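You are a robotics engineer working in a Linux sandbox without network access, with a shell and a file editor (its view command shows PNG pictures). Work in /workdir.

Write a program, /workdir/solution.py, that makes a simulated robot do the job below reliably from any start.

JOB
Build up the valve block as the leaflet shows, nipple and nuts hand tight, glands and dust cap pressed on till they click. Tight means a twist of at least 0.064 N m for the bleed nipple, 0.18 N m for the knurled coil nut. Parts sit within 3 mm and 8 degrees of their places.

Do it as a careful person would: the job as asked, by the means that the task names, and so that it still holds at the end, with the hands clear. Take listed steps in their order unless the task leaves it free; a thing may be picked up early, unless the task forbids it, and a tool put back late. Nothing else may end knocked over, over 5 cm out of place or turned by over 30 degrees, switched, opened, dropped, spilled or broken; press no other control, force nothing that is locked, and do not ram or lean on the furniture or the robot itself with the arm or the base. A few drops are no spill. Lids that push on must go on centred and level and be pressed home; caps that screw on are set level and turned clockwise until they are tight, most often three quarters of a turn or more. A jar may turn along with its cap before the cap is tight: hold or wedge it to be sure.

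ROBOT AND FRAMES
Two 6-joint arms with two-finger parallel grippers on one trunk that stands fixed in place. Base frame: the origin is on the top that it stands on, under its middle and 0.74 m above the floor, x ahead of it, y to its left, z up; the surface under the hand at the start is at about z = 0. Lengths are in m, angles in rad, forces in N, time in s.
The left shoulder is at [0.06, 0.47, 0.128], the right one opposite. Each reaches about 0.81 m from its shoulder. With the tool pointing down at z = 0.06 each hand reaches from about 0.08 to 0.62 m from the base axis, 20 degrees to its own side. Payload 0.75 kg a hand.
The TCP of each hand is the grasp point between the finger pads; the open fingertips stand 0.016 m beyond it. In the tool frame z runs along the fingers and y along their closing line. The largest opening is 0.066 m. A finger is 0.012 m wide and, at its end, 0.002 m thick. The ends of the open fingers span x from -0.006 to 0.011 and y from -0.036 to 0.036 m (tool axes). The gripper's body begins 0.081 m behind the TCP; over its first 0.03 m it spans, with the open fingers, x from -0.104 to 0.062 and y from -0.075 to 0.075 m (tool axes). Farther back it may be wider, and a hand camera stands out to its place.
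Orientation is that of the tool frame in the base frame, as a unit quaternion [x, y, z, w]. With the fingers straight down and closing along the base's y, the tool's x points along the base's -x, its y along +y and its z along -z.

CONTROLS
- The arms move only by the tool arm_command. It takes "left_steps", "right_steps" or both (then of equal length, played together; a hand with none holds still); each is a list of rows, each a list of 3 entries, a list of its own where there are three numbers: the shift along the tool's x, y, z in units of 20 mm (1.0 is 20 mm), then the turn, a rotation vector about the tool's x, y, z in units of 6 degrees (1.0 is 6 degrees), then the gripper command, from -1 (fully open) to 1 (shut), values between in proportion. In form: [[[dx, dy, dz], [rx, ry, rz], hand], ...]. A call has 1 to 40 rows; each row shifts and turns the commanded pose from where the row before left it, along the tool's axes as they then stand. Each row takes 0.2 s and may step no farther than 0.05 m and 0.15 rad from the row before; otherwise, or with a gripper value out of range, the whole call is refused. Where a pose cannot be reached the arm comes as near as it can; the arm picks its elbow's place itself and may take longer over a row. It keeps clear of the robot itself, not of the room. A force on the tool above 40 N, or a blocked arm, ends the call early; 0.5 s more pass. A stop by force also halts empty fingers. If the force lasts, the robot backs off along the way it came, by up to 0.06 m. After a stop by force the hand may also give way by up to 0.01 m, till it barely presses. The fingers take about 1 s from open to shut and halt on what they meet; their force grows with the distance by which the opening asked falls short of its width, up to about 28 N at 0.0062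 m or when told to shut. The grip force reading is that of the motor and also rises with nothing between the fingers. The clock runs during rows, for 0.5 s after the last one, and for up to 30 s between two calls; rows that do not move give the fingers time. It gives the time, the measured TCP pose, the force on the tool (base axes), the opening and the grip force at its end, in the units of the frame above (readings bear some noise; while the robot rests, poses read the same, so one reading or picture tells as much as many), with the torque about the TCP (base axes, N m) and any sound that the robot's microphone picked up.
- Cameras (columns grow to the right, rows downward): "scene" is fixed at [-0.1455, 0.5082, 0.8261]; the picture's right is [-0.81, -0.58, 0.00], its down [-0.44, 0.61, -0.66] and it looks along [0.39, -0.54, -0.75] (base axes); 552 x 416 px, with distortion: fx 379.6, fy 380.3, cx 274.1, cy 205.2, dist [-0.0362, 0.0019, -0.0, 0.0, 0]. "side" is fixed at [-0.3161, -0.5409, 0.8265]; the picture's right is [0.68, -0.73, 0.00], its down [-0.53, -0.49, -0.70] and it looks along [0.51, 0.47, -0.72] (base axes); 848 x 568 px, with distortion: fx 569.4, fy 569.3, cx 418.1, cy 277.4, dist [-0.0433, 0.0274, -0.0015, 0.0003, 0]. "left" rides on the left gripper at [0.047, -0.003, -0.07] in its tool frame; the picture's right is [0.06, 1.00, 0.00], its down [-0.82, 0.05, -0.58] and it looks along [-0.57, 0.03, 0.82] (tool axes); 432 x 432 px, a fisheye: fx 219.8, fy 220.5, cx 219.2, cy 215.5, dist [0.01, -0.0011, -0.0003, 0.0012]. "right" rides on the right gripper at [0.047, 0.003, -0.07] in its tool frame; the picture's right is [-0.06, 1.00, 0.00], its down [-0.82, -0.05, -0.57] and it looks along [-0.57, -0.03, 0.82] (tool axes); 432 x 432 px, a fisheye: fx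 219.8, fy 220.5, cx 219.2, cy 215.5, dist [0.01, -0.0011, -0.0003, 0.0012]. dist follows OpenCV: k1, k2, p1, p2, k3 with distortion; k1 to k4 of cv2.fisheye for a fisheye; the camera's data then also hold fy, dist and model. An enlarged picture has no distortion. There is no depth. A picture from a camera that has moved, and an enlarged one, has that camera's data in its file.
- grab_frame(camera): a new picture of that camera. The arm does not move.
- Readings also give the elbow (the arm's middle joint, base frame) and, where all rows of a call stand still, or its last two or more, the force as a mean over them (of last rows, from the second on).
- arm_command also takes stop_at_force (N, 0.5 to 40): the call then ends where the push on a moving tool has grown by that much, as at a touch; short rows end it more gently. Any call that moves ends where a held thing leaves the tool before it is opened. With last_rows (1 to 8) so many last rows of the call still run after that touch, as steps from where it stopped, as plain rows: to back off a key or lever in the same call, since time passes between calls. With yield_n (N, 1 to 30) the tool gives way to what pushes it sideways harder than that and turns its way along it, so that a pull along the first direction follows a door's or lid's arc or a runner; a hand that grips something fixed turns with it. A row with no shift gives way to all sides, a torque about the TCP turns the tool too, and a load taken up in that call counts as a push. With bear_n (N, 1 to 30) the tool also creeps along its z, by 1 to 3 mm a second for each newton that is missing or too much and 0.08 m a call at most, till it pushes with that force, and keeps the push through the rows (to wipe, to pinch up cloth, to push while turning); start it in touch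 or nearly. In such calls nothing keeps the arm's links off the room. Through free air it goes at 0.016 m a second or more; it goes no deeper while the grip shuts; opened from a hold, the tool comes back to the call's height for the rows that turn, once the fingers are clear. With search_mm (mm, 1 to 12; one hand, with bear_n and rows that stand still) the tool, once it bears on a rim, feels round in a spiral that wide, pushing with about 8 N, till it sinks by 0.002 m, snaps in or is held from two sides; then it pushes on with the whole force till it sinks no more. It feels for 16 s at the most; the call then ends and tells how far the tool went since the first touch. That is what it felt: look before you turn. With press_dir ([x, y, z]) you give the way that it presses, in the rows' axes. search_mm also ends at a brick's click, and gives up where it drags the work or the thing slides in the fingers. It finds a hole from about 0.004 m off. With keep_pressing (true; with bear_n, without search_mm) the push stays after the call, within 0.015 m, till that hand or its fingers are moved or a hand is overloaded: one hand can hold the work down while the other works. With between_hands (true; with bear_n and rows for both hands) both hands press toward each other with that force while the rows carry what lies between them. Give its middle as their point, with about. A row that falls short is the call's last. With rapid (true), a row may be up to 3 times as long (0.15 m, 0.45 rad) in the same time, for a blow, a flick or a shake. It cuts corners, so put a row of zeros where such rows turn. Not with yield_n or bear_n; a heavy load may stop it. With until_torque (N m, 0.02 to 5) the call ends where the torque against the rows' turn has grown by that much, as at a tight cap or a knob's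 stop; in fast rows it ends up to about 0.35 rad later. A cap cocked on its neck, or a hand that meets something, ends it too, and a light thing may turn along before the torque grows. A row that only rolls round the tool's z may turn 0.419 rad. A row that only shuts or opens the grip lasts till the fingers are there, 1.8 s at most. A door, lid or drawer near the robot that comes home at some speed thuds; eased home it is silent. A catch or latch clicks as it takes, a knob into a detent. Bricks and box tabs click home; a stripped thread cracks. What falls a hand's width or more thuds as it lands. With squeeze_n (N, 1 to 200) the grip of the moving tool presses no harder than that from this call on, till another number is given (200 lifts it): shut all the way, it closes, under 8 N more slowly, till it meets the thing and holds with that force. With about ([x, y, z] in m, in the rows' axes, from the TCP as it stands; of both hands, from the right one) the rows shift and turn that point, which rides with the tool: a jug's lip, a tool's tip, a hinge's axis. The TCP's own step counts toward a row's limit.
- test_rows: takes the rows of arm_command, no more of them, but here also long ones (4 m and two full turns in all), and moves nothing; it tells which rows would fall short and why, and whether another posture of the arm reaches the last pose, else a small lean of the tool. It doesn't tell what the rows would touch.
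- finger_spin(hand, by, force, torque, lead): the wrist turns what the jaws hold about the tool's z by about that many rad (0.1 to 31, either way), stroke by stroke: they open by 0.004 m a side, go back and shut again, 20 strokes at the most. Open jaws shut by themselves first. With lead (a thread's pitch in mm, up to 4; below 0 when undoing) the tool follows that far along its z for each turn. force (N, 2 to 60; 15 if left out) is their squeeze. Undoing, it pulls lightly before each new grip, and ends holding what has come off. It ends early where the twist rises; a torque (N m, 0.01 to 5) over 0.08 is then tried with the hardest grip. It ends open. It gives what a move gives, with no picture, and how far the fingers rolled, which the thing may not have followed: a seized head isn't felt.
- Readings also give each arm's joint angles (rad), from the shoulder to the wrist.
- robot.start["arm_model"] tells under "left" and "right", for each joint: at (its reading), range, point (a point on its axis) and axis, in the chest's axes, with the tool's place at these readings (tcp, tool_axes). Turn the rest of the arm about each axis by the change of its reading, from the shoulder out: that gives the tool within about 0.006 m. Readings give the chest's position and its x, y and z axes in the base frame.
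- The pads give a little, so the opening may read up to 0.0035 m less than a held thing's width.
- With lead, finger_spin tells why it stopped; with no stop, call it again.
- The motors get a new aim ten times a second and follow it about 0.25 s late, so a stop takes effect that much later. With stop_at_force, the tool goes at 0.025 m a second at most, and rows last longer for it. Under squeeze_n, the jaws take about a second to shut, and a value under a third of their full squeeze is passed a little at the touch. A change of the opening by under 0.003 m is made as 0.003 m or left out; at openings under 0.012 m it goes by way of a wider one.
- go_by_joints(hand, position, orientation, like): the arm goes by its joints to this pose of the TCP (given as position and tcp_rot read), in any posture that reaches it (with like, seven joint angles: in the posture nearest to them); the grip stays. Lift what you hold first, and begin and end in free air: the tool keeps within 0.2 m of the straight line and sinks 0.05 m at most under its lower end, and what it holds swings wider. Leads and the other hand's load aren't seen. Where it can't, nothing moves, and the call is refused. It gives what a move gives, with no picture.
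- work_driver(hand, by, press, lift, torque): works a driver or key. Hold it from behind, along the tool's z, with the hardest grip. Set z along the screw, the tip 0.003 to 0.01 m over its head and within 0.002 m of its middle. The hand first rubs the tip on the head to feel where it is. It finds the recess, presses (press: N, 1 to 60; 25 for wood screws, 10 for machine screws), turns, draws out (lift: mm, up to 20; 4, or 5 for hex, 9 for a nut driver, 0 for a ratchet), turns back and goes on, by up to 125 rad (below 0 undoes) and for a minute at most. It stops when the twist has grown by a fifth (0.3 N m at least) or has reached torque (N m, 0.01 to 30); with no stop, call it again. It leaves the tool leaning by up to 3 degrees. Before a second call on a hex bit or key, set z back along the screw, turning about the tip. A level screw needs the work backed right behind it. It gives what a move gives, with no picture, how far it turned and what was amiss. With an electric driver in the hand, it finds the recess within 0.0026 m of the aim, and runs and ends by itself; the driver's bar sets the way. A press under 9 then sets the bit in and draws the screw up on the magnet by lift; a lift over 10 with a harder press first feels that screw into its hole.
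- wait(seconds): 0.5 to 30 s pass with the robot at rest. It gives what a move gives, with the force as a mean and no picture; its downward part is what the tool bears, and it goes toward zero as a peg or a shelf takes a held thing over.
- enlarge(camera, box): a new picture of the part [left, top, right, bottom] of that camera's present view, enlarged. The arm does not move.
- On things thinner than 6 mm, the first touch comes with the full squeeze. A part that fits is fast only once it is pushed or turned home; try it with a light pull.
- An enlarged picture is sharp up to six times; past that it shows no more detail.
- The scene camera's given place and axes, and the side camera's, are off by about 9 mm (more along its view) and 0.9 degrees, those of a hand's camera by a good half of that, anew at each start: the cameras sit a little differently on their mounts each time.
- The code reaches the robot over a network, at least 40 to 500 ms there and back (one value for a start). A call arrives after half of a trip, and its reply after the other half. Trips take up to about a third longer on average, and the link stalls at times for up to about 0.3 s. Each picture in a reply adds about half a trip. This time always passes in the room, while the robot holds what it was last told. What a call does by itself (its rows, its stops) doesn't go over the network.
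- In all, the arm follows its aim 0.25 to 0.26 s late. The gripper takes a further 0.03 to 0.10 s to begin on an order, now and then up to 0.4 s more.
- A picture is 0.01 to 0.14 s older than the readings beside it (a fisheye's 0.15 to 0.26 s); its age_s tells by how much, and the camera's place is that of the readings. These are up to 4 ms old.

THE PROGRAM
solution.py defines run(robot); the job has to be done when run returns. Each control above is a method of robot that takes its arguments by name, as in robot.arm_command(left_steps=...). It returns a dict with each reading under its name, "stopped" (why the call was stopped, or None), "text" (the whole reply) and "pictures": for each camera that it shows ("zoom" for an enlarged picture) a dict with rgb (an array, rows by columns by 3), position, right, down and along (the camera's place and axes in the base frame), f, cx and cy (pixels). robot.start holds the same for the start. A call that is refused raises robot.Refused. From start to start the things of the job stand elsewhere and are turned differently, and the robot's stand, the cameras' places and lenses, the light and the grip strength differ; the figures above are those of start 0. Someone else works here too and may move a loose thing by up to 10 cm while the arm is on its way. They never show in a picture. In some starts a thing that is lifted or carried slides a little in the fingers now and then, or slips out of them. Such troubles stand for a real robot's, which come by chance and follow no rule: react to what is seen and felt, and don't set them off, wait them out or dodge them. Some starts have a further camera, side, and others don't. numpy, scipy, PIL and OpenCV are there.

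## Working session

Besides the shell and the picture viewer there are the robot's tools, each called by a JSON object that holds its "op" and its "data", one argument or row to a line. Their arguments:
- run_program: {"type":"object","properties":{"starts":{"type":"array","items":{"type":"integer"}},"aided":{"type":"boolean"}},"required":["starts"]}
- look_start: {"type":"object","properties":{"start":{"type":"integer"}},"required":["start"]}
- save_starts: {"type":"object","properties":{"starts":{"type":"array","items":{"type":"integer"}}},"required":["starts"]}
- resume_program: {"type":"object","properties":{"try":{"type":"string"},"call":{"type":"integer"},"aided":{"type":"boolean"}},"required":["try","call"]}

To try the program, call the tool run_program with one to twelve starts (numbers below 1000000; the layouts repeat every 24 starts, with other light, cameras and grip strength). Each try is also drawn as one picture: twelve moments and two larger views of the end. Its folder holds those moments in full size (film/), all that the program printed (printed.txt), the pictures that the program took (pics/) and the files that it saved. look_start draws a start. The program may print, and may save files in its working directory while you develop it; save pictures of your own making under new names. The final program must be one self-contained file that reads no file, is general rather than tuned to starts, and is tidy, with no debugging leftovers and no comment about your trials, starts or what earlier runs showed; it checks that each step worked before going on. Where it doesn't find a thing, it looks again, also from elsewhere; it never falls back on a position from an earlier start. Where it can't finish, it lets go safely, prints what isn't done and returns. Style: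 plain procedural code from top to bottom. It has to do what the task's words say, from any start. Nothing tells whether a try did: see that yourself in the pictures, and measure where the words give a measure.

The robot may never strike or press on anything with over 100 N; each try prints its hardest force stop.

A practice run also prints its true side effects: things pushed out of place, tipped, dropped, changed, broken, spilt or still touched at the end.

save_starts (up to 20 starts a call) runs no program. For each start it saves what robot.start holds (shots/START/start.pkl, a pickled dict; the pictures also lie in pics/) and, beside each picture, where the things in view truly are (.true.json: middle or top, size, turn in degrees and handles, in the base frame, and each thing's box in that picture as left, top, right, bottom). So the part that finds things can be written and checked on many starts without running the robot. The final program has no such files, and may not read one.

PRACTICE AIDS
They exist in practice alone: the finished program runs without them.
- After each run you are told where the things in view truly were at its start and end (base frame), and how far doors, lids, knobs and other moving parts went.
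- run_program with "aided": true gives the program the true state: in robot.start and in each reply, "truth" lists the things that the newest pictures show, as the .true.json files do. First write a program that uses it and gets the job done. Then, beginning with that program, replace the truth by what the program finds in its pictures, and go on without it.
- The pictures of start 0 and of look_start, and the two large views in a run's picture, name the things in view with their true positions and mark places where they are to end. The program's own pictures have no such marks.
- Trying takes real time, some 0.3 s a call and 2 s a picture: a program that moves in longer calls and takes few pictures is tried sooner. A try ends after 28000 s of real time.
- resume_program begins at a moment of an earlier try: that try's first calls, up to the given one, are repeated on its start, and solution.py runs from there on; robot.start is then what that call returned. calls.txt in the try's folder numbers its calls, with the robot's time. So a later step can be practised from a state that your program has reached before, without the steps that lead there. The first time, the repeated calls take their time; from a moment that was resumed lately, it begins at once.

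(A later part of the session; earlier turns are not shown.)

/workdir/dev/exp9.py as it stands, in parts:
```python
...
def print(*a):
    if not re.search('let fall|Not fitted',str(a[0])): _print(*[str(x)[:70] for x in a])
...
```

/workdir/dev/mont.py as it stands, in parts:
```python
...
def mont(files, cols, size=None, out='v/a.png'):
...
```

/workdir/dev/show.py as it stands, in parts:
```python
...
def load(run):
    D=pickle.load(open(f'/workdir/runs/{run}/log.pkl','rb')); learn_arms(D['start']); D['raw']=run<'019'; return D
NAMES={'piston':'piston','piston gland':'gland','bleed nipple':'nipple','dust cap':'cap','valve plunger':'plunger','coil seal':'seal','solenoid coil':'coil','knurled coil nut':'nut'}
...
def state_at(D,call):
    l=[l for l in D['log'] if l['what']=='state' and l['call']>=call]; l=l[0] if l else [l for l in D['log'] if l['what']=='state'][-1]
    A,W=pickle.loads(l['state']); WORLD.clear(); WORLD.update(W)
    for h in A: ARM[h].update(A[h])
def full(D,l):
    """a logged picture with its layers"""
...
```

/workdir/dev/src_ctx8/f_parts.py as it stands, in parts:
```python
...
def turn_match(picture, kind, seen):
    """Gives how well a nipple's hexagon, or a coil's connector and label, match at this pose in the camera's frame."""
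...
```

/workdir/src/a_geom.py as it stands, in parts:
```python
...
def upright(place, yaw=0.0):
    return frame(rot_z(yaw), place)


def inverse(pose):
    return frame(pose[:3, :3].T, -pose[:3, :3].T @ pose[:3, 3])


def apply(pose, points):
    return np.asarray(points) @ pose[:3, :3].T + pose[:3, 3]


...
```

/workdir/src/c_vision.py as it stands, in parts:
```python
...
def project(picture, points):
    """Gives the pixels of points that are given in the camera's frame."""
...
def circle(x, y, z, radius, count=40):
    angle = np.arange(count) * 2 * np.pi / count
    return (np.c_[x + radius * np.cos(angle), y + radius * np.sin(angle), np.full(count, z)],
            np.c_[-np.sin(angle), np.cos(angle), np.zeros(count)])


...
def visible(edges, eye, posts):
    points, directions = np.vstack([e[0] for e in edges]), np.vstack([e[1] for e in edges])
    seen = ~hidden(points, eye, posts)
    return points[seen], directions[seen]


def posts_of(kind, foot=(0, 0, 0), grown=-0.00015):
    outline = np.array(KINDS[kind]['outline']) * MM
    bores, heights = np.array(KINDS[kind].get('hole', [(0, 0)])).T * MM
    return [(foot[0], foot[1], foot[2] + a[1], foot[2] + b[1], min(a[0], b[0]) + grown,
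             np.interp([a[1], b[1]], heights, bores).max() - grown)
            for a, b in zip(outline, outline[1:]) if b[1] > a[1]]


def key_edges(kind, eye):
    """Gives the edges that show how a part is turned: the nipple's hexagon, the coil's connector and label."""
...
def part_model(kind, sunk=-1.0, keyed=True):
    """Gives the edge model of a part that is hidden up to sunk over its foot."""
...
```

```bash
cd /workdir/dev; cat mont.py; cat ../t59.py | head -40; for s in 37 57 48; do echo == $s; python3 rec.py 021_start$s seal | grep -v " cand" | cut -c1-220 | awk '/plan seal/{f=1} f' | head -40; done
```

```text
import sys, cv2, numpy as np
def mont(files, cols, size=None, out='v/a.png'):
    ims=[cv2.imread(f) if isinstance(f,str) else f for f in files]
    if size is None: size=ims[0].shape[1]
    h=int(ims[0].shape[0]*size/ims[0].shape[1])
    ims=[cv2.resize(i,(size,h),interpolation=cv2.INTER_AREA) for i in ims]
    for f,i in zip(files,ims):
        if isinstance(f,str): cv2.putText(i,f.split('/')[-1][:-4],(3,12),0,0.4,(0,255,255),1)
    while len(ims)%cols: ims.append(np.zeros_like(ims[0]))
    cv2.imwrite(out,np.vstack([np.hstack(ims[i:i+cols]) for i in range(0,len(ims),cols)]))
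if __name__=='__main__':
    mont(sys.argv[3:],int(sys.argv[1]),int(sys.argv[2]))
from t50 import *
import show; NOTE=[]; show.note=lambda w,**k: NOTE.append(k)
for kind in sys.argv[1:]:
    Z=[];Y={0:[],1:[]};SH=[];miss=0;false=0
    for a in A:
        if a['kind']!=kind: continue
        p=soft(a); WORLD['fitted']=a['fitted']; WORLD['block']=a['wb']; known=(kind,a['place']) in a['fitted']
        loc=measure_in_place(p,a['block'],kind,a['place'],known)
        spot=spot_of(a['place'],0); T=[t for t in a['truth'] if t['kind']==kind and np.hypot(*(t['centre'][:2]-spot[:2]))<.015]
        if loc is None: miss+=bool(T); continue
        if not T: false+=1; continue
        Z.append(loc[2,3]*1000-(T[0]['centre'][2]*1000-height_of(kind)*500)); SH.append(NOTE[-1]['share'])
        if kind=='coil': Y[known].append(np.degrees(wrap(yaw_of(loc)-np.radians(T[0]['yaw'])+np.sign(yaw_of(a['wb']))*np.pi/2)))
    print(kind,len(Z),'miss',miss,'false',false,'dz %.1f sd %.1f max %.1f share %.2f'%(np.mean(Z),np.std(Z),np.abs(Z).max(),np.mean(SH)))
    for k,v in Y.items():
        if v: print('  known',k,'yaw %.1f sd %.1f'%(np.mean(v),np.std(v)),np.sort(np.round(v)).astype(int))
== 37
505 plan seal right fit cost 1.2 lean 0.00 take [ 323. -274.   46.]
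508 look seal [ 321. -272.   30.] [ 316. -275.   30.] 0.80
510 plan seal right fit cost 0.8 lean 0.00 take [ 318. -277.   46.]
512 there [ 0.3 -0.8] 0.00
514 grip 26.5
518 TROUBLE seal let fall
526 seen seal share 0.09 colour 0.00 match 0.21 z 49.9 yaw 0
529 seen seal share 0.10 colour 0.00 match 0.22 z 50.6 yaw 0
554 stray seal [245. -69.   0.] 0.59
554 FOUND [('seal', [276, -172, 30], ''), ('seal', [298, -223, 30], ''), ('seal', [245, -69, 0], 'fell')]
    truth [('seal', [274, -165, 33], 0), ('seal', [296, -216, 33], 0), ('seal', [243, -66, 3], 0)]
562 rest seal [247. -71.   2.] tilt 0 c 0.43 e 0.46 T [([243, -66, 3], 0)]
564 plan seal right fit cost 2.6 lean 0.25 take [248. -71.  17.]
567 look seal [247. -71.   0.] [247. -72.   1.] 0.59
569 plan seal right fit cost 2.6 lean 0.25 take [248. -72.  17.]
573 there [-1.2  0.5] 0.06
577 TROUBLE seal the fingers missed it
583 seen seal share 0.12 colour 0.00 match 0.22 z 50.6 yaw -0
586 seen seal share 0.11 colour 0.00 match 0.21 z 53.0 yaw -0
611 stray seal [245. -75.   0.] 0.61
611 FOUND [('seal', [271, -171, 30], ''), ('seal', [297, -223, 30], ''), ('seal', [245, -75, 0], 'fell')]
    truth [('seal', [274, -165, 33], 0), ('seal', [296, -216, 33], 0), ('seal', [243, -67, 3], 0)]
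619 rest seal [246. -72.   2.] tilt 0 c 0.45 e 0.49 T [([243, -67, 3], 0)]
621 plan seal right fit cost 2.6 lean 0.25 take [247. -72.  17.]
624 look seal [246. -72.   0.] [247. -72.   1.] 0.63
626 plan seal right fit cost 2.6 lean 0.25 take [248. -72.  17.]
629 there [-0.8  0.9] 0.04
633 TROUBLE seal the fingers missed it
639 seen seal share 0.11 colour 0.00 match 0.21 z 52.6 yaw 0
642 seen seal share 0.11 colour 0.00 match 0.21 z 49.6 yaw -0
667 stray seal [251. -72.   0.] 0.61
667 FOUND [('seal', [277, -171, 30], ''), ('seal', [295, -223, 30], ''), ('seal', [251, -72, 0], 'fell')]
    truth [('seal', [274, -165, 33], 0), ('seal', [296, -216, 33], 0), ('seal', [243, -68, 3], 0)]
675 rest seal [247. -73.   2.] tilt 0 c 0.44 e 0.48 T [([243, -68, 3], 0)]
677 plan seal right fit cost 2.6 lean 0.25 take [248. -73.  17.]
680 look seal [247. -73.   0.] [247. -73.   1.] 0.71
682 plan seal right fit cost 2.6 lean 0.25 take [248. -73.  17.]
685 there [-0.8  0.5] 0.02
689 TROUBLE seal the fingers missed it
695 seen seal share 0.10 colour 0.00 match 0.22 z 51.2 yaw 0
== 57
631 plan seal right fit cost 1.2 lean 0.00 take [ 276. -248.   46.]
634 look seal [ 275. -250.   30.] [ 275. -249.   31.] 0.78
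636 plan seal right fit cost 0.7 lean 0.00 take [ 276. -246.   46.]
638 there [0.  0.6] 0.00
640 grip 26.4
644 TROUBLE seal let fall
652 seen seal share 0.39 colour 0.93 match 0.87 z 99.1 yaw -0
654 plan seal right fit cost 0.7 lean 0.00 take [202.  47. 114.]
660 TROUBLE seal the fingers missed it
666 seen seal share 0.32 colour 0.65 match 0.57 z 95.6 yaw 0
668 plan seal right fit cost 0.7 lean 0.00 take [202.  47. 111.]
673 TROUBLE seal the fingers missed it
679 seen seal share 0.31 colour 0.68 match 0.55 z 95.4 yaw 0
681 plan seal right fit cost 0.7 lean 0.00 take [202.  47. 110.]
690 TROUBLE seal the fingers missed it
696 seen seal share 0.30 colour 0.73 match 0.58 z 95.3 yaw 0
698 plan seal right fit cost 0.7 lean 0.00 take [202.  47. 110.]
703 TROUBLE seal the fingers missed it
709 seen seal share 0.32 colour 0.67 match 0.54 z 95.2 yaw 0
709 --- failed
762 FOUND [('seal', [264, -305, 30], ''), ('seal', [255, -360, 30], '')]
    truth [('seal', [199, 44, 100], 32), ('seal', [263, -305, 33], 0), ('seal', [253, -361, 33], 0)]
870 FOUND [('seal', [265, -305, 30], ''), ('seal', [255, -360, 30], '')]
    truth [('seal', [200, 43, 53], 0), ('seal', [263, -305, 33], 0), ('seal', [253, -361, 33], 0)]
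== 48
1039 plan seal right fit cost 1.3 lean 0.00 take [ 311. -332.   46.]
1042 look seal [ 310. -330.   30.] [ 310. -330.   30.] 0.85
1044 plan seal right fit cost 0.8 lean 0.00 take [ 311. -332.   46.]
1046 there [0.1 0.1] 0.00
1048 grip 26.6
1051 held 0.47 [-0.7  0.   0.3] [ 3.7  0.8 -0. ]
1054 TROUBLE seal let fall
1054 TROUBLE seal let fall
1062 seen seal share 0.34 colour 1.00 match 0.96 z 95.2 yaw 0
1064 plan seal right fit cost 0.7 lean 0.00 take [205. -15. 110.]
1070 grip 26.6
1078 seen seal share 0.47 colour 1.00 match 1.14 z 98.5 yaw 0
1080 plan seal right fit cost 0.7 lean 0.00 take [204. -15. 113.]
1085 grip 26.6
1093 seen seal share 0.38 colour 1.00 match 1.16 z 95.7 yaw -0
1095 plan seal right fit cost 0.7 lean 0.00 take [205. -15. 111.]
1100 grip 26.6
1108 seen seal share 0.46 colour 0.98 match 1.16 z 98.4 yaw 0
1110 plan seal right fit cost 0.7 lean 0.00 take [205. -15. 114.]
1115 grip 26.0
1123 seen seal share 0.40 colour 1.00 match 1.14 z 95.9 yaw 0
1123 --- failed
1177 FOUND [('seal', [297, -218, 30], ''), ('seal', [303, -274, 30], '')]
    truth [('seal', [295, -215, 33], 0), ('seal', [302, -270, 33], 0), ('seal', [199, -16, 99], 33)]
1321 FOUND [('seal', [296, -218, 30], ''), ('seal', [303, -274, 30], '')]
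    truth [('seal', [295, -215, 33], 0), ('seal', [302, -270, 33], 0), ('seal', [200, -15, 53], 0)]
```

```bash
cd /workdir/dev; python3 show.py 021_start37 v 569 578 | cut -c1-200; for s in 48 55 59; do echo == $s; python3 rec.py 021_start$s plunger | grep -v " cand" | cut -c1-220 | awk '/plan plunger/{f=1} f' | grep -v "seen plunger" | awk '/--- /{print; exit} {print}' | head -48; done
```

```text
569 plan kind=seal take=[ 248.   -71.8   17.5 -178.6    0.    22.4] held=[ 3.3  0.  17.2] cost=2.57 put=[ 206.8   38.7   68.  -175.3   23.1   22. ]
570 990 arm [11] [245.  -60.8  29.8] [0.  1.5 3.1] 0.03 39.9 0 
571 993 arm [13] [243.9 -61.5  26.5] [ 0.1  1.4 -2.6] -0.10 39.9 0 
572 996 arm [13] [242.3 -60.6  30.2] [-0.9 -0.8 -1.5] 0.03 39.9 0 
573 there kind=seal shift=[-1.2  0.5] bare=0.06
574 998 arm [4] [243.2 -59.9  20.4] [0.8 1.  3.4] 0.05 39.9 0 
575 999 arm [2] [242.9 -60.4  17.5] [-3.  -6.7  0.1] -0.04 39.9 0 
575 down miss=[-0.   0.1 -0.4]
576 1000 arm [1, 200] [242.9 -60.2  17.3] [-3.1 -6.7  0.9] -0.06 14.0 32 
577 1002 arm [1] [243.6 -62.2  17.4] [-3.8 -8.1  0.9] 0.07 40.0 0 
577 trouble kind=seal why=the fingers missed it
577 --- trouble
578 1003 arm [2] [243.8 -62.2  17.4] [ 0.2 -0.1 -0.2] 0.01 40.0 0 
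== 48
598 plan plunger left fit cost 0.1 lean 0.00 take [270. 276.  62.]
601 look plunger [271. 279.  12.] [271. 279.  14.] 0.86
603 plan plunger left fit cost 0.1 lean 0.00 take [271. 276.  62.]
607 there [-0.3  0.8] 0.00
609 grip 8.6
613 TROUBLE plunger let fall
649 stray plunger [ 350. -114.    0.] 0.59
649 FOUND [('plunger', [258, 243, 12], ''), ('plunger', [287, 317, 12], ''), ('plunger', [350, -114, 0], 'fell')]
    truth [('plunger', [283, 318, 35], 0), ('plunger', [347, -112, 5], 90), ('plunger', [254, 244, 35], 0)]
656 rest plunger [ 351. -116.    5.] tilt 90 c 0.75 e 0.61 T [([347, -112, 5], 90)]
658 plan plunger right move cost 13.3 lean 0.00 take [ 338. -103.   17.]
660 plan plunger right move cost 13.3 lean 0.00 take [ 338. -103.   17.]
662 there [0.5 1. ] 0.02
664 grip 8.7
666 held 0.77 [ 0.1 -0.   0.5] [ 0.1  0.9 -0. ]
679 rest plunger [  57. -299.    5.] tilt 90 c 0.65 e 0.72 T [([56, -297, 5], 90)]
681 plan plunger right move cost 13.0 lean 0.00 take [  58. -281.   17.]
683 plan plunger right move cost 13.0 lean 0.00 take [  58. -281.   17.]
685 there [0.9 0.9] 0.04
687 grip 8.9
689 held 0.61 [-0.2 -0.1  0.4] [ 0.2  2.2 -0. ]
703 rest plunger [  57. -299.    5.] tilt 90 c 0.65 e 0.63 T [([55, -297, 5], 90)]
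705 plan plunger right move cost 13.0 lean 0.00 take [  57. -281.   17.]
707 plan plunger right move cost 13.0 lean 0.00 take [  57. -281.   17.]
709 there [0.5 1.1] 0.03
711 grip 8.9
713 held 0.58 [-1.3  0.   0.5] [0.7 0.4 0. ]
717 TROUBLE plunger stopped in row 2 (right hand): the force on the tool passed its limit at 50 N (the readings are from after the stop); the commanded pose is now the measured one
763 stray plunger [  35. -237.    0.] 0.58
763 FOUND [('plunger', [256, 242, 12], ''), ('plunger', [285, 317, 12], ''), ('plunger', [35, -237, 0], 'fell')]
    truth [('plunger', [283, 318, 35], 0), ('plunger', [35, -236, 5], 90), ('plunger', [254, 244, 35], 0)]
771 rest plunger [  37. -237.    5.] tilt 90 c 0.68 e 0.75 T [([35, -236, 5], 90)]
779 plan plunger right move cost 13.5 lean 0.00 take [  36. -219.   17.]
781 plan plunger right move cost 13.0 lean 0.00 take [  36. -219.   17.]
783 there [0.7 0.5] 0.03
785 grip 8.9
787 held 0.60 [-0.2 -0.1  0.3] [ 0.4  1.8 -0. ]
800 rest plunger [  57. -299.    5.] tilt 90 c 0.66 e 0.71 T [([55, -297, 5], 90)]
802 plan plunger right move cost 13.0 lean 0.00 take [  57. -281.   17.]
804 plan plunger right move cost 13.0 lean 0.00 take [  57. -281.   17.]
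807 there [0.9 1.2] 0.04
809 grip 8.9
811 held 0.57 [-1.3  0.1  0.8] [0.7 0.  0. ]
827 rest plunger [  58. -301.    5.] tilt 90 c 0.66 e 0.66 T [([56, -299, 5], 90)]
829 plan plunger right move cost 13.0 lean 0.00 take [  58. -283.   17.]
831 plan plunger right move cost 13.0 lean 0.00 take [  58. -283.   17.]
833 there [0.5 0.9] 0.03
835 grip 8.7
== 55
540 plan plunger right fit cost 0.5 lean 0.00 take [  75. -185.   62.]
543 look plunger [  75. -188.   12.] [  74. -187.   14.] 0.94
545 plan plunger right fit cost 0.0 lean 0.00 take [  74. -184.   62.]
547 there [-0.4  0.8] 0.00
549 grip 8.7
552 held 0.63 [ 0.6 -0.5  0.3] [-0.1  0.9 -0. ]
556 TROUBLE plunger let fall
556 TROUBLE plunger let fall
592 stray plunger [-52. -90.   0.] 0.40
592 FOUND [('plunger', [72, -265, 12], ''), ('plunger', [73, -225, 12], ''), ('plunger', [-52, -90, 0], 'fell')]
    truth [('plunger', [66, -267, 35], 0), ('plunger', [68, -227, 35], 0), ('plunger', [-50, -83, 5], 90)]
600 rest plunger [-45. -83.   5.] tilt 90 c 0.69 e 0.75 T [([-50, -83, 5], 90)]
602 plan plunger right fit cost 22.9 lean 0.86 take [ -55. -103.   17.]
604 plan plunger right fit cost 22.9 lean 0.86 take [ -55. -103.   17.]
607 there [-1.8 -0.3] 0.42
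608 TROUBLE plunger something is in the way
642 stray plunger [-79. 321.   0.] 0.52
642 FOUND [('plunger', [72, -265, 12], ''), ('plunger', [74, -228, 12], ''), ('plunger', [-79, 321, 0], 'fell')]
    truth [('plunger', [66, -267, 35], 0), ('plunger', [68, -227, 35], 0), ('plunger', [-50, -83, 5], 90)]
650 rest plunger [-67. 305.   5.] tilt 90 c 0.44 e 0.32 T []
652 plan plunger left move cost 47.7 lean 0.00 take [-67. 323.  17.]
654 plan plunger left move cost 47.7 lean 0.00 take [-67. 323.  17.]
656 there [7.8 9.1] 1.00
656 TROUBLE plunger it has been moved
690 stray plunger [-97. -72.   0.] 0.66
690 FOUND [('plunger', [71, -266, 12], ''), ('plunger', [73, -225, 12], ''), ('plunger', [-97, -72, 0], 'fell')]
    truth [('plunger', [66, -267, 35], 0), ('plunger', [68, -227, 35], 0), ('plunger', [-50, -83, 5], 90)]
701 rest plunger [-83. -69.   5.] tilt 90 c 0.43 e 0.28 T [([-50, -83, 5], 90)]
701 TROUBLE plunger it is not where it seemed to lie
735 stray plunger [-94. 309.   0.] 0.58
735 FOUND [('plunger', [73, -226, 12], ''), ('plunger', [71, -266, 12], ''), ('plunger', [-94, 309, 0], 'fell')]
    truth [('plunger', [66, -267, 35], 0), ('plunger', [68, -227, 35], 0), ('plunger', [-50, -83, 5], 90)]
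742 rest plunger [-90. 309.   5.] tilt 90 c 0.44 e 0.30 T []
744 plan plunger left move cost 45.9 lean 0.00 take [-90. 327.  17.]
746 plan plunger left move cost 45.9 lean 0.00 take [-90. 327.  17.]
748 there [7.3 8.9] 1.00
748 TROUBLE plunger it has been moved
782 stray plunger [-103.   69.    0.] 0.67
782 FOUND [('plunger', [74, -228, 12], ''), ('plunger', [72, -268, 12], ''), ('plunger', [-103, 69, 0], 'fell')]
    truth [('plunger', [66, -267, 35], 0), ('plunger', [68, -227, 35], 0), ('plunger', [-50, -83, 5], 90)]
782 --- failed
== 59
974 plan plunger left fit cost 0.6 lean 0.00 take [338. 179.  62.]
977 look plunger [338. 182.  12.] [333. 182.  12.] 0.85
979 plan plunger left fit cost 0.1 lean 0.00 take [333. 179.  62.]
981 there [-1.1 -0.5] 0.00
983 grip 8.7
987 TROUBLE plunger let fall
997 plan plunger left fit cost 0.0 lean 0.00 take [201. -19. 147.]
1001 TROUBLE plunger the fingers missed it
1009 plan plunger left fit cost 0.0 lean 0.00 take [202. -19. 145.]
1017 TROUBLE plunger the fingers missed it
1025 plan plunger left fit cost 0.0 lean 0.00 take [202. -19. 145.]
1032 TROUBLE plunger the fingers missed it
1040 plan plunger left fit cost 0.0 lean 0.00 take [202. -19. 145.]
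1045 TROUBLE plunger the fingers missed it
1051 --- failed
```

```bash
cd /workdir/dev; python3 show.py 021_start48 v 711 722 | cut -c1-250; echo; python3 show.py 021_start55 v 447 457 | cut -c1-250; echo; python3 show.py 021_start51 n | grep -n "passed its limit" | cut -c1-100
```

```text
711 1469 arm [1, 200] [  53.  -282.8   16.5] [ 0.4 -1.9 12.4] -0.02 8.9 33 
711 grip kind=plunger width=8.9 held=[40.2 -0.1 11.2]
712 1471 arm [6] [  53.1 -282.2   46.2] [ 0.7  0.9 -5.7] 0.03 8.7 33 
713 held kind=plunger share=0.58 change=[-1.3  0.   0.5  0.7  0.4  0. ]
714 1476 arm [17] [  52.8 -281.1   29.2] [0.7 0.3 3.7] 0.00 8.7 34 
715 1478 arm [4] [  53.2 -281.5   16.4] [-0.2 -5.8 25. ] 0.03 8.7 33 
716 1479 arm [2] [  53.3 -281.5   16.4] [ 0.1 -6.9 39.5] 0.05 8.7 33 
717 1480 arm [2] [  53.3 -281.4   16.5] [-0.6 -3.4  4.5] 0.01 8.7 33 stops so far: 1, the hardest at 50 N | stopped in row 2 (right hand): the force on the tool passed its limit at 50 N (the readings are from after the stop); the commanded pose is no
717 trouble kind=plunger why=stopped in row 2 (right hand): the force on the tool passed its limit at 50 N (the readings are from after the stop); the commanded pose is now the measured one
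717 --- trouble
718 1481 arm [2] [  53.3 -281.4   16.6] [-1.2 -2.3  0.5] 0.02 8.7 33 stops so far: 1, the hardest at 50 N
719 1483 arm [6] [  52.7 -281.2   45.8] [ 0.   1.1 -6.2] -0.05 8.7 33 stops so far: 1, the hardest at 50 N
720 1485 arm [2] [  52.2 -280.6   65.2] [ 0.   0.2 -5.3] -0.04 8.7 33 stops so far: 1, the hardest at 50 N
721 1486 go_  [  52.1 -280.7   65.8] [-1.3  0.1  0.5] 0.02 8.7 33 stops so far: 1, the hardest at 50 N
722 1490 arm [18] [  31.6 -223.    30.8] [0.2 0.8 3. ] 0.00 8.7 33 stops so far: 1, the hardest at 50 N

447 788 arm [1, 24] [ 301.  -272.1   16.2] [0.8 1.5 6.3] -0.05 14.8 21 
447 grip kind=nipple width=14.8 held=[17.3 -0.   9.7]
448 790 arm [6] [ 301.8 -271.4   45.3] [ 0.  -1.2 -5.6] 0.04 14.8 21 
449 held kind=nipple share=0.48 change=[-1.4 -0.5  0.2  0.3 -0.9 -0.9]
450 795 arm [19] [ 312.5 -329.5   28. ] [-0.4  0.9  3.4] 0.02 14.8 21 
451 796 arm [4] [ 311.3 -330.    16.2] [-3.6 -3.4 20.6] -0.07 14.8 20 
452 798 arm [2] [ 311.3 -330.    16.2] [-7.9 -5.8 26.9] -0.03 14.8 21 
453 799 arm [2] [ 311.2 -330.1   16.1] [-10.   -7.8  34.5] -0.03 14.8 20 
454 800 arm [2] [ 313.7 -328.4   16.1] [-0.7 -1.9  7.3] -0.06 14.8 20 stops so far: 1, the hardest at 40 N | stopped in row 2 (right hand): the force on the tool passed its limit at 40 N (the readings are from after the stop); the commanded pose is n
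454 trouble kind=nipple why=stopped in row 2 (right hand): the force on the tool passed its limit at 40 N (the readings are from after the stop); the commanded pose is now the measured one
454 --- trouble
455 801 arm [2] [ 313.5 -328.5   16.2] [4.7 3.4 0.1] 0.02 14.8 22 stops so far: 1, the hardest at 40 N
456 803 arm [6] [ 310.6 -329.6   45.3] [ 0.3  0.2 -4.7] -0.08 14.8 21 stops so far: 1, the hardest at 40 N
457 804 arm [2] [ 308.4 -331.    64.6] [ 0.6  1.1 -4.1] -0.03 14.8 21 stops so far: 1, the hardest at 40 N

1013:1121 arm_command stops so far: 1, the hardest at 40 N | stopped in row 2 (left hand): the force
1014:1121 trouble kind=nut why=stopped in row 2 (left hand): the force on the tool passed its limit 
```

```bash
cd /workdir/dev; for s in 37 59; do echo == $s; python3 rec.py 021_start$s coil | grep -v " cand" | cut -c1-220 | awk '/plan coil/{f=1} f' | awk '/--- /{print; exit} {print}' | head -48; done;  echo == 36; python3 rec.py 021_start36 nut | grep -v " cand" | cut -c1-220 | awk '/plan nut/{f=1} f' | head -20
```

```text
== 37
783 plan coil right fit cost 0.9 lean 0.00 take [ 105. -277.   38.]
786 look coil [ 102. -279.    0.] [  99. -277.   -2.] 0.73
788 plan coil right fit cost 0.4 lean 0.00 take [ 101. -276.   38.]
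790 there [0.6 0.3] 0.03
792 grip 36.9
796 TROUBLE coil let fall
804 seen coil share 0.30 colour 0.63 match 0.35 z 53.1 yaw -134
807 seen coil share 0.16 colour 0.35 match 0.34 z 53.8 yaw 3
832 stray coil [269.  48.   0.] 0.26
832 FOUND [('coil', [30, -109, 0], ''), ('coil', [183, -350, 0], ''), ('coil', [269, 48, 0], 'fell')]
    truth [('coil', [32, -108, 20], 0), ('coil', [194, 15, 70], 0), ('coil', [190, -344, 20], 0)]
839 rest coil [259.  43.  19.] tilt 90 c 0.25 e 0.08 T []
839 TROUBLE coil it is not where it seemed to lie
845 seen coil share 0.13 colour 0.55 match 0.37 z 55.2 yaw 2
848 seen coil share 0.17 colour 0.90 match 0.57 z 56.7 yaw 71
873 stray coil [-76. 357.   0.] 0.38
873 FOUND [('coil', [29, -111, 0], ''), ('coil', [182, -353, 0], ''), ('coil', [-76, 357, 0], 'fell')]
    truth [('coil', [32, -108, 20], 0), ('coil', [194, 15, 70], 0), ('coil', [190, -344, 20], 0)]
881 rest coil [-79. 354.  19.] tilt 90 c 0.20 e 0.07 T []
881 TROUBLE coil it is not where it seemed to lie
887 seen coil share 0.14 colour 0.60 match 0.37 z 55.7 yaw -8
890 seen coil share 0.17 colour 0.90 match 0.56 z 55.1 yaw 77
915 stray coil [-82. -72.   0.] 0.43
915 FOUND [('coil', [32, -116, 0], ''), ('coil', [185, -351, 0], ''), ('coil', [-82, -72, 0], 'fell')]
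    truth [('coil', [32, -108, 20], 0), ('coil', [194, 15, 70], 0), ('coil', [190, -344, 20], 0)]
922 rest coil [-98. -84.  18.] tilt 109 c 0.24 e 0.27 T []
922 TROUBLE coil it is not where it seemed to lie
928 seen coil share 0.18 colour 0.70 match 0.34 z 54.0 yaw -141
931 seen coil share 0.19 colour 0.58 match 0.35 z 52.6 yaw -162
956 stray coil [467. -51.   0.] 0.42
956 FOUND [('coil', [30, -110, 0], ''), ('coil', [184, -349, 0], ''), ('coil', [467, -51, 0], 'fell')]
    truth [('coil', [32, -108, 20], 0), ('coil', [194, 15, 70], 0), ('coil', [190, -344, 20], 0)]
964 rest coil [495. -75.  20.] tilt 0 c 0.17 e 0.22 T []
964 TROUBLE coil it is not where it seemed to lie
970 seen coil share 0.28 colour 0.77 match 0.42 z 54.2 yaw 91
973 seen coil share 0.19 colour 0.63 match 0.39 z 52.8 yaw -134
998 stray coil [-82.  63.   0.] 0.38
998 FOUND [('coil', [31, -111, 0], ''), ('coil', [185, -349, 0], ''), ('coil', [-82, 63, 0], 'fell')]
    truth [('coil', [32, -108, 20], 0), ('coil', [194, 15, 70], 0), ('coil', [190, -344, 20], 0)]
998 --- failed
== 59
1140 plan coil right fit cost 0.6 lean 0.00 take [ 140. -213.   38.]
1143 look coil [ 137. -214.    0.] [ 136. -212.    1.] 0.73
1145 plan coil right fit cost 0.6 lean 0.00 take [ 139. -212.   38.]
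1147 there [1.1 0.3] 0.03
1149 grip 36.8
1152 held 0.70 [-0.1  0.6  0.4] [ 0.7  0.2 -1.5]
1156 TROUBLE coil let fall
1156 TROUBLE coil let fall
1164 seen coil share 0.20 colour 0.27 match 0.33 z 58.2 yaw -177
1167 seen coil share 0.25 colour 0.43 match 0.40 z 56.5 yaw 0
1192 stray coil [ 365. -117.    0.] 0.67
1192 FOUND [('coil', [45, -100, 0], ''), ('coil', [177, -347, 0], ''), ('coil', [365, -117, 0], 'fell')]
    truth [('coil', [49, -103, 20], 0), ('coil', [359, -111, 17], 90), ('coil', [181, -343, 20], 0)]
1200 rest coil [ 365. -115.   19.] tilt 90 c 0.85 e 0.61 T [([359, -111, 17], 90)]
1202 plan coil right move cost 8.0 lean 0.60 take [ 365. -117.   27.]
1204 plan coil right move cost 8.0 lean 0.60 take [ 365. -117.   27.]
1209 there [ 0.2 -0.4] 0.02
1211 grip 37.3
1212 TROUBLE coil stopped in row 7 (right hand): the held thing left the tool; the commanded pose is now the measured one
1220 seen coil share 0.22 colour 0.85 match 0.46 z 56.8 yaw 159
1223 seen coil share 0.19 colour 0.35 match 0.33 z 57.6 yaw -166
1248 stray coil [356. -75.   0.] 0.90
1248 FOUND [('coil', [45, -101, 0], ''), ('coil', [178, -345, 0], ''), ('coil', [356, -75, 0], 'fell')]
    truth [('coil', [49, -103, 20], 0), ('coil', [350, -73, 17], 90), ('coil', [181, -343, 20], 0)]
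1256 rest coil [351. -81.  19.] tilt 90 c 0.95 e 0.63 T [([350, -73, 17], 90)]
1258 plan coil right move cost 7.0 lean 0.86 take [350. -81.  29.]
1260 plan coil right move cost 7.0 lean 0.86 take [350. -81.  29.]
1263 there [ 1.3 -5.2] 0.02
1263 TROUBLE coil it has been moved
1269 seen coil share 0.13 colour 0.53 match 0.35 z 55.2 yaw -170
1272 seen coil share 0.21 colour 0.50 match 0.41 z 57.6 yaw -152
1297 stray coil [356. -81.   0.] 0.92
1297 FOUND [('coil', [47, -99, 0], ''), ('coil', [177, -347, 0], ''), ('coil', [356, -81, 0], 'fell')]
    truth [('coil', [49, -103, 20], 0), ('coil', [350, -73, 17], 90), ('coil', [181, -343, 20], 0)]
1305 rest coil [350. -81.  19.] tilt 90 c 0.95 e 0.63 T [([350, -73, 17], 90)]
1307 plan coil right move cost 7.0 lean 0.86 take [350. -81.  29.]
1309 plan coil right move cost 7.0 lean 0.86 take [350. -81.  29.]
1311 there [ 1.3 -6.1] 0.03
1311 TROUBLE coil it has been moved
1317 seen coil share 0.13 colour 0.52 match 0.36 z 55.1 yaw -170
1320 seen coil share 0.24 colour 0.68 match 0.44 z 57.8 yaw -152
1345 stray coil [356. -72.   0.] 0.68
1345 FOUND [('coil', [45, -100, 0], ''), ('coil', [177, -347, 0], ''), ('coil', [356, -72, 0], 'fell')]
    truth [('coil', [49, -103, 20], 0), ('coil', [350, -73, 17], 90), ('coil', [181, -343, 20], 0)]
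1353 rest coil [350. -81.  19.] tilt 90 c 0.90 e 0.63 T [([350, -73, 17], 90)]
1355 plan coil right move cost 7.0 lean 0.86 take [350. -81.  29.]
1357 plan coil right move cost 7.0 lean 0.86 take [350. -81.  29.]
1360 there [ 1.8 -5.4] 0.02
== 36
1329 plan nut left fit cost 0.1 lean 0.00 take [285. 321.  20.]
1332 look nut [282. 321.   0.] [284. 319.   1.] 0.93
1334 plan nut left fit cost 0.1 lean 0.00 take [287. 319.  20.]
1336 there [0.3 0.7] 0.00
1338 grip 24.6
1342 TROUBLE nut let fall
1350 seen nut share 0.18 colour 0.07 match 0.09 z 103.2 yaw -0
1353 seen nut share 0.12 colour 0.00 match 0.09 z 102.8 yaw 0
1378 stray nut [143. -42.  50.] 0.83
1378 FOUND [('nut', [160, 275, 0], ''), ('nut', [316, 154, 0], ''), ('nut', [143, -42, 50], 'fell')]
    truth [('nut', [319, 157, 11], 0)]
1385 rest nut [143. -44.  61.] tilt 0 c 0.26 e 0.17 T []
1385 TROUBLE nut it is not where it seemed to lie
1391 seen nut share 0.28 colour 0.05 match 0.16 z 104.3 yaw 0
1394 seen nut share 0.17 colour 0.00 match 0.11 z 103.6 yaw -0
1419 stray nut [128.  36.  50.] 0.39
1419 FOUND [('nut', [159, 276, 0], ''), ('nut', [318, 153, 0], ''), ('nut', [128, 36, 50], 'fell')]
    truth [('nut', [319, 157, 11], 0)]
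1426 rest nut [133.  48.  61.] tilt 0 c 0.16 e 0.11 T []
1426 TROUBLE nut it is not where it seemed to lie
```

```bash
cd /workdir/dev; cat > pic.py <<'E'
"""python3 pic.py RUN what a b [size] : montage of logged pictures with overlays"""
import sys
from show import *
from mont import mont
run,what,a,b=sys.argv[1],sys.argv[2].split(','),int(sys.argv[3]),int(sys.argv[4]); D=load(run); state_at(D,b); ims=[]
for l in D['log']:
    if l['what'] in what and a<=l['call']<=b and 'picture' in l:
        p=full(D,l); im=p['rgb'][...,::-1].copy()
        if 'pose' in l and 'kind' in l:
            seen=inverse(p['pose'])@l['pose']; pts=part_model(l['kind'])(inverse(seen)[:3,3])[0]
            for u,v in project(p,apply(seen,pts)): cv2.circle(im,(int(u),int(v)),1,(0,0,255),-1)
        cv2.putText(im,'%d %s'%(l['call'],l['what']),(5,25),0,.8,(0,255,255),2); ims.append(im)
mont(ims,min(len(ims),int(sys.argv[6]) if len(sys.argv)>6 else 4),int(sys.argv[5]) if len(sys.argv)>5 else 400,'/workdir/v/a.png')
E
python3 pic.py 021_start59 there 1205 1315 480; cp ../v/a.png ../v/b.png; python3 pic.py 021_start37 survey,after 803 832 360
```

```text
(no output)
```

View /workdir/v/b.png

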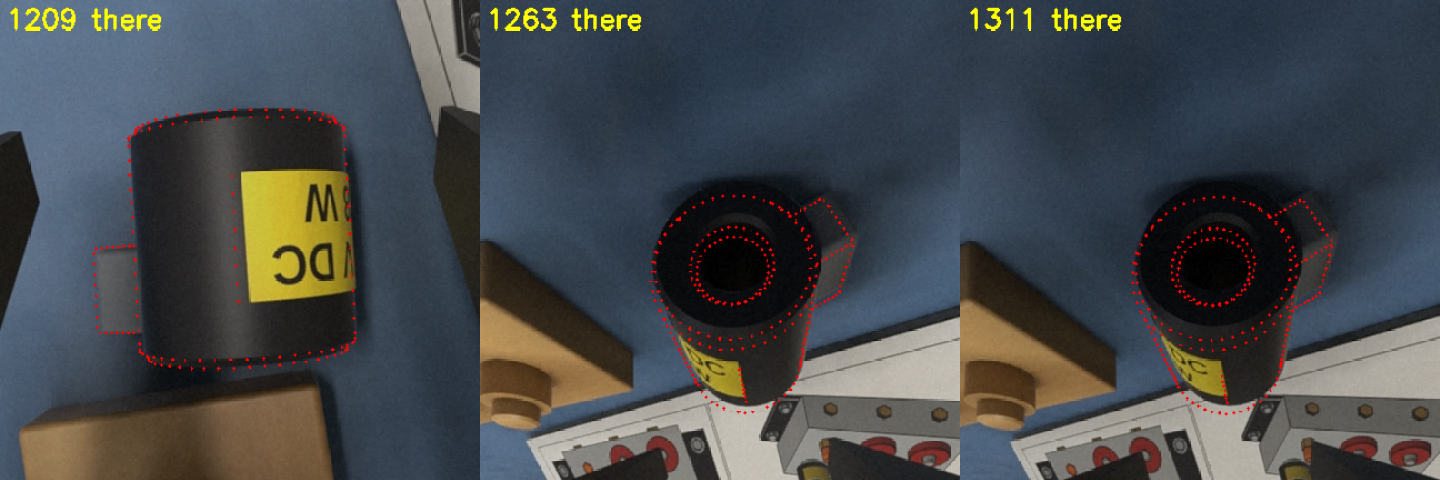

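View /workdir/v/a.png

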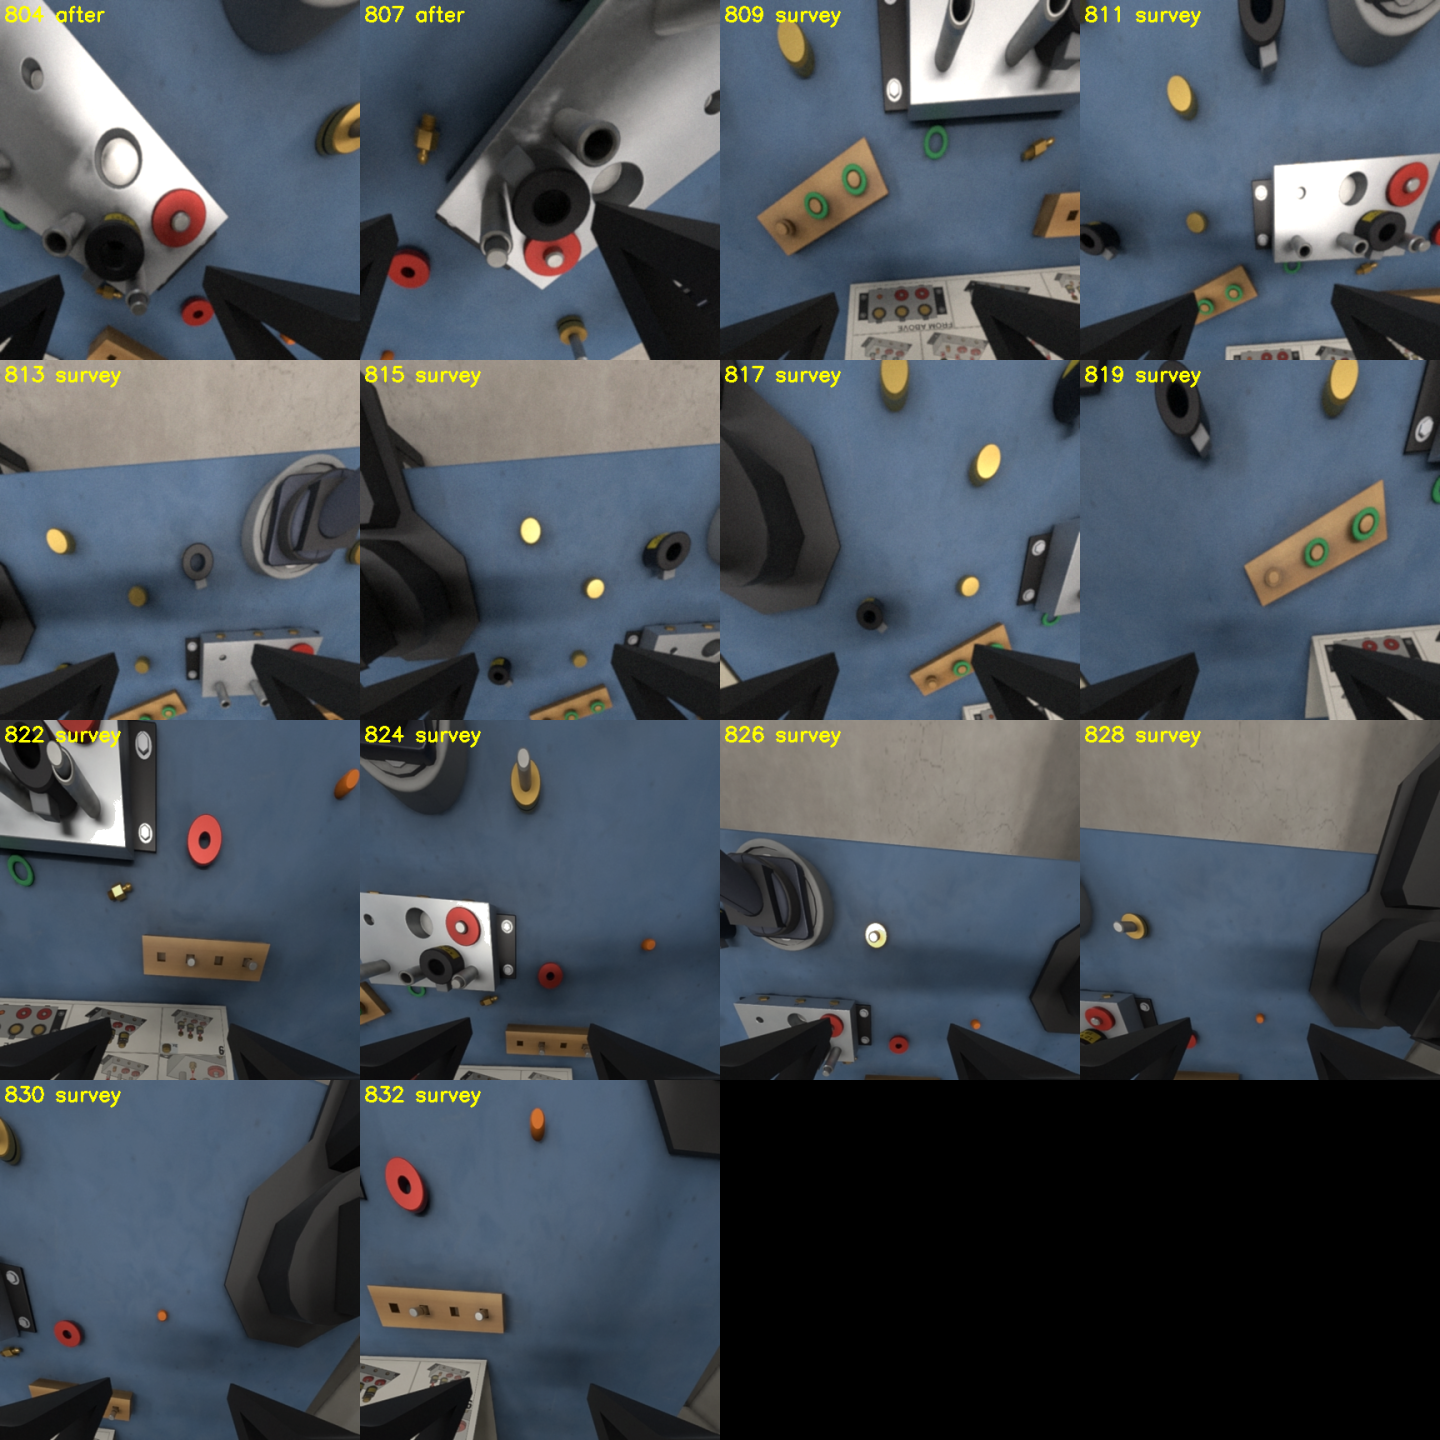

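```bash
cd /workdir/dev; cat > yawt.py <<'E'
import sys
from show import *
D=load(sys.argv[1]); kind=sys.argv[2]; last={}
for l in D['log']:
    if l['what']=='call':
        for t in l['out'].get('truth') or []:
            if NAMES.get(t['name'])==kind and t['centre'][2]>.045:
                k=tuple(np.round(np.array(t['centre'][:2])/.04)); v=(round(t['yaw']/2),round(t['centre'][2]*1000))
                if last.get(k)!=v: print(l['call'],np.array(t['centre'])*1000,t['yaw'],t.get('tilt'))
                last[k]=v
    if l['what']=='state' and l['call']>int(sys.argv[3]): print(l['call'],'---',l['tag'])
E
python3 yawt.py 021_start52 coil 560 | head -30; python3 rec.py 021_start52 nut | grep -v " cand" | cut -c1-200 | awk '/plan nut/{f=1} f' | head -30; python3 show.py 021_start52 v 700 760 | grep -E "twist|pull|enter" | head -40
```

```text
566 --- trouble
574 --- seal
586 [ 162. -200.   49.] -114.0 0
587 [204. -14. 137.] -87.0 0
588 [204. -14. 136.] -87.0 0
590 [209. -13. 143.] -88.0 4
591 [205. -13.  75.] -59.0 0
592 --- trouble
600 --- coil
616 --- trouble
766 --- nut
602 plan nut right fit cost 0.1 lean 0.00 take [  12. -230.   20.]
605 look nut [  12. -232.    0.] [  11. -232.    1.] 0.87
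607 plan nut right fit cost 0.1 lean 0.00 take [  10. -230.   20.]
609 there [0.4 1.3] 0.03
612 grip 24.8
616 TROUBLE nut let fall
624 seen nut share 0.15 colour 0.05 match 0.10 z 92.9 yaw -0
627 seen nut share 0.13 colour 0.00 match 0.12 z 90.9 yaw -0
652 FOUND [('nut', [51, -154, 0], ''), ('nut', [95, -248, 0], ''), ('nut', [13, -231, 0], 'fell')]
    truth [('nut', [92, -248, 11], 0)]
660 rest nut [  12. -232.   11.] tilt 0 c 0.68 e 0.76 T []
662 plan nut right fit cost 0.1 lean 0.00 take [  10. -229.   20.]
665 look nut [  12. -232.    0.] [  11. -231.    1.] 0.56
667 plan nut right fit cost 0.1 lean 0.00 take [  11. -228.   20.]
669 there [0.3 1. ] 0.02
671 grip 24.8
674 held 0.73 [ 1.  -0.   1.5] [-0.2  0.2 -0. ]
692 seen nut share 0.87 colour 1.00 match 1.33 z 100.6 yaw 0
766 seen nut share 0.86 colour 1.00 match 1.26 z 95.9 yaw -0
766 --- nut
700 twist turned=6.50 twist=0.05 z=100.4
709 twist turned=8.60 twist=0.04 z=103.0
710 twist turned=10.70 twist=0.02 z=102.5
711 twist turned=11.70 twist=0.03 z=102.3
720 twist turned=13.80 twist=0.07 z=102.2
721 twist turned=15.90 twist=0.06 z=101.5
722 twist turned=16.90 twist=0.07 z=101.4
730 twist turned=19.00 twist=0.05 z=102.2
731 twist turned=20.00 twist=0.05 z=101.7
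732 twist turned=20.12 twist=0.02 z=101.7
733 twist turned=20.25 twist=0.04 z=101.7
734 twist turned=20.38 twist=0.09 z=101.6
735 twist turned=20.50 twist=0.02 z=101.6
736 twist turned=20.62 twist=0.02 z=101.5
737 twist turned=20.75 twist=0.06 z=101.5
738 twist turned=20.88 twist=0.06 z=101.5
739 twist turned=21.00 twist=0.02 z=101.5
740 twist turned=21.12 twist=0.04 z=101.5
741 twist turned=21.25 twist=0.05 z=101.3
742 twist turned=21.38 twist=0.01 z=101.4
743 twist turned=21.50 twist=0.04 z=101.4
744 twist turned=21.62 twist=0.01 z=101.5
745 twist turned=21.75 twist=0.09 z=101.4
746 twist turned=21.88 twist=0.05 z=101.5
747 twist turned=22.00 twist=0.03 z=101.4
748 twist turned=22.10 twist=0.12 z=101.4
756 twist turned=22.22 twist=0.20 z=101.8
757 twist turned=22.35 twist=0.33 z=101.8
758 twist turned=22.40 twist=0.37 z=101.8
759 twist turned=22.45 twist=0.35 z=101.9
```

```bash
cd /workdir/dev; cat > ../t70.py <<'E'
import sys; sys.path.insert(0,'dev')
from show import *
D=load('021_start52'); state_at(D,592)
l=[l for l in D['log'] if l['what']=='after' and l['call']==600][0]; p=full(D,l)
lens=inverse(p['pose'])@l['block']; seen=lens@upright([*l['place'],.055])
T=np.arange(-60,61,4); print([(int(t),round(float(turn_match(p,'coil',seen@upright([0,0,0],np.radians(t)))),2)) for t in T])
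im=p['rgb'][...,::-1].copy()
for t,c in((0,(0,0,255)),(29,(0,255,0))):
    s=seen@upright([0,0,0],np.radians(t)); eye=inverse(s)[:3,3]
    for u,v in project(p,apply(s,visible(key_edges('coil',eye),eye,posts_of('coil'))[0])): cv2.circle(im,(int(u),int(v)),1,c,-1)
cv2.imwrite('v/a.png',cv2.resize(im,None,fx=1.5,fy=1.5))
E
cd ..; python3 t70.py
```

```text
[(-60, 0.29), (-56, 0.4), (-52, 0.3), (-48, 0.22), (-44, 0.21), (-40, 0.21), (-36, 0.23), (-32, 0.29), (-28, 0.46), (-24, 0.39), (-20, 0.31), (-16, 0.34), (-12, 0.36), (-8, 0.38), (-4, 0.47), (0, 0.79), (4, 0.77), (8, 0.8), (12, 0.89), (16, 0.93), (20, 0.94), (24, 0.94), (28, 1.27), (32, 1.09), (36, 0.67), (40, 0.44), (44, 0.46), (48, 0.5), (52, 0.45), (56, 0.39), (60, 0.31)]
```

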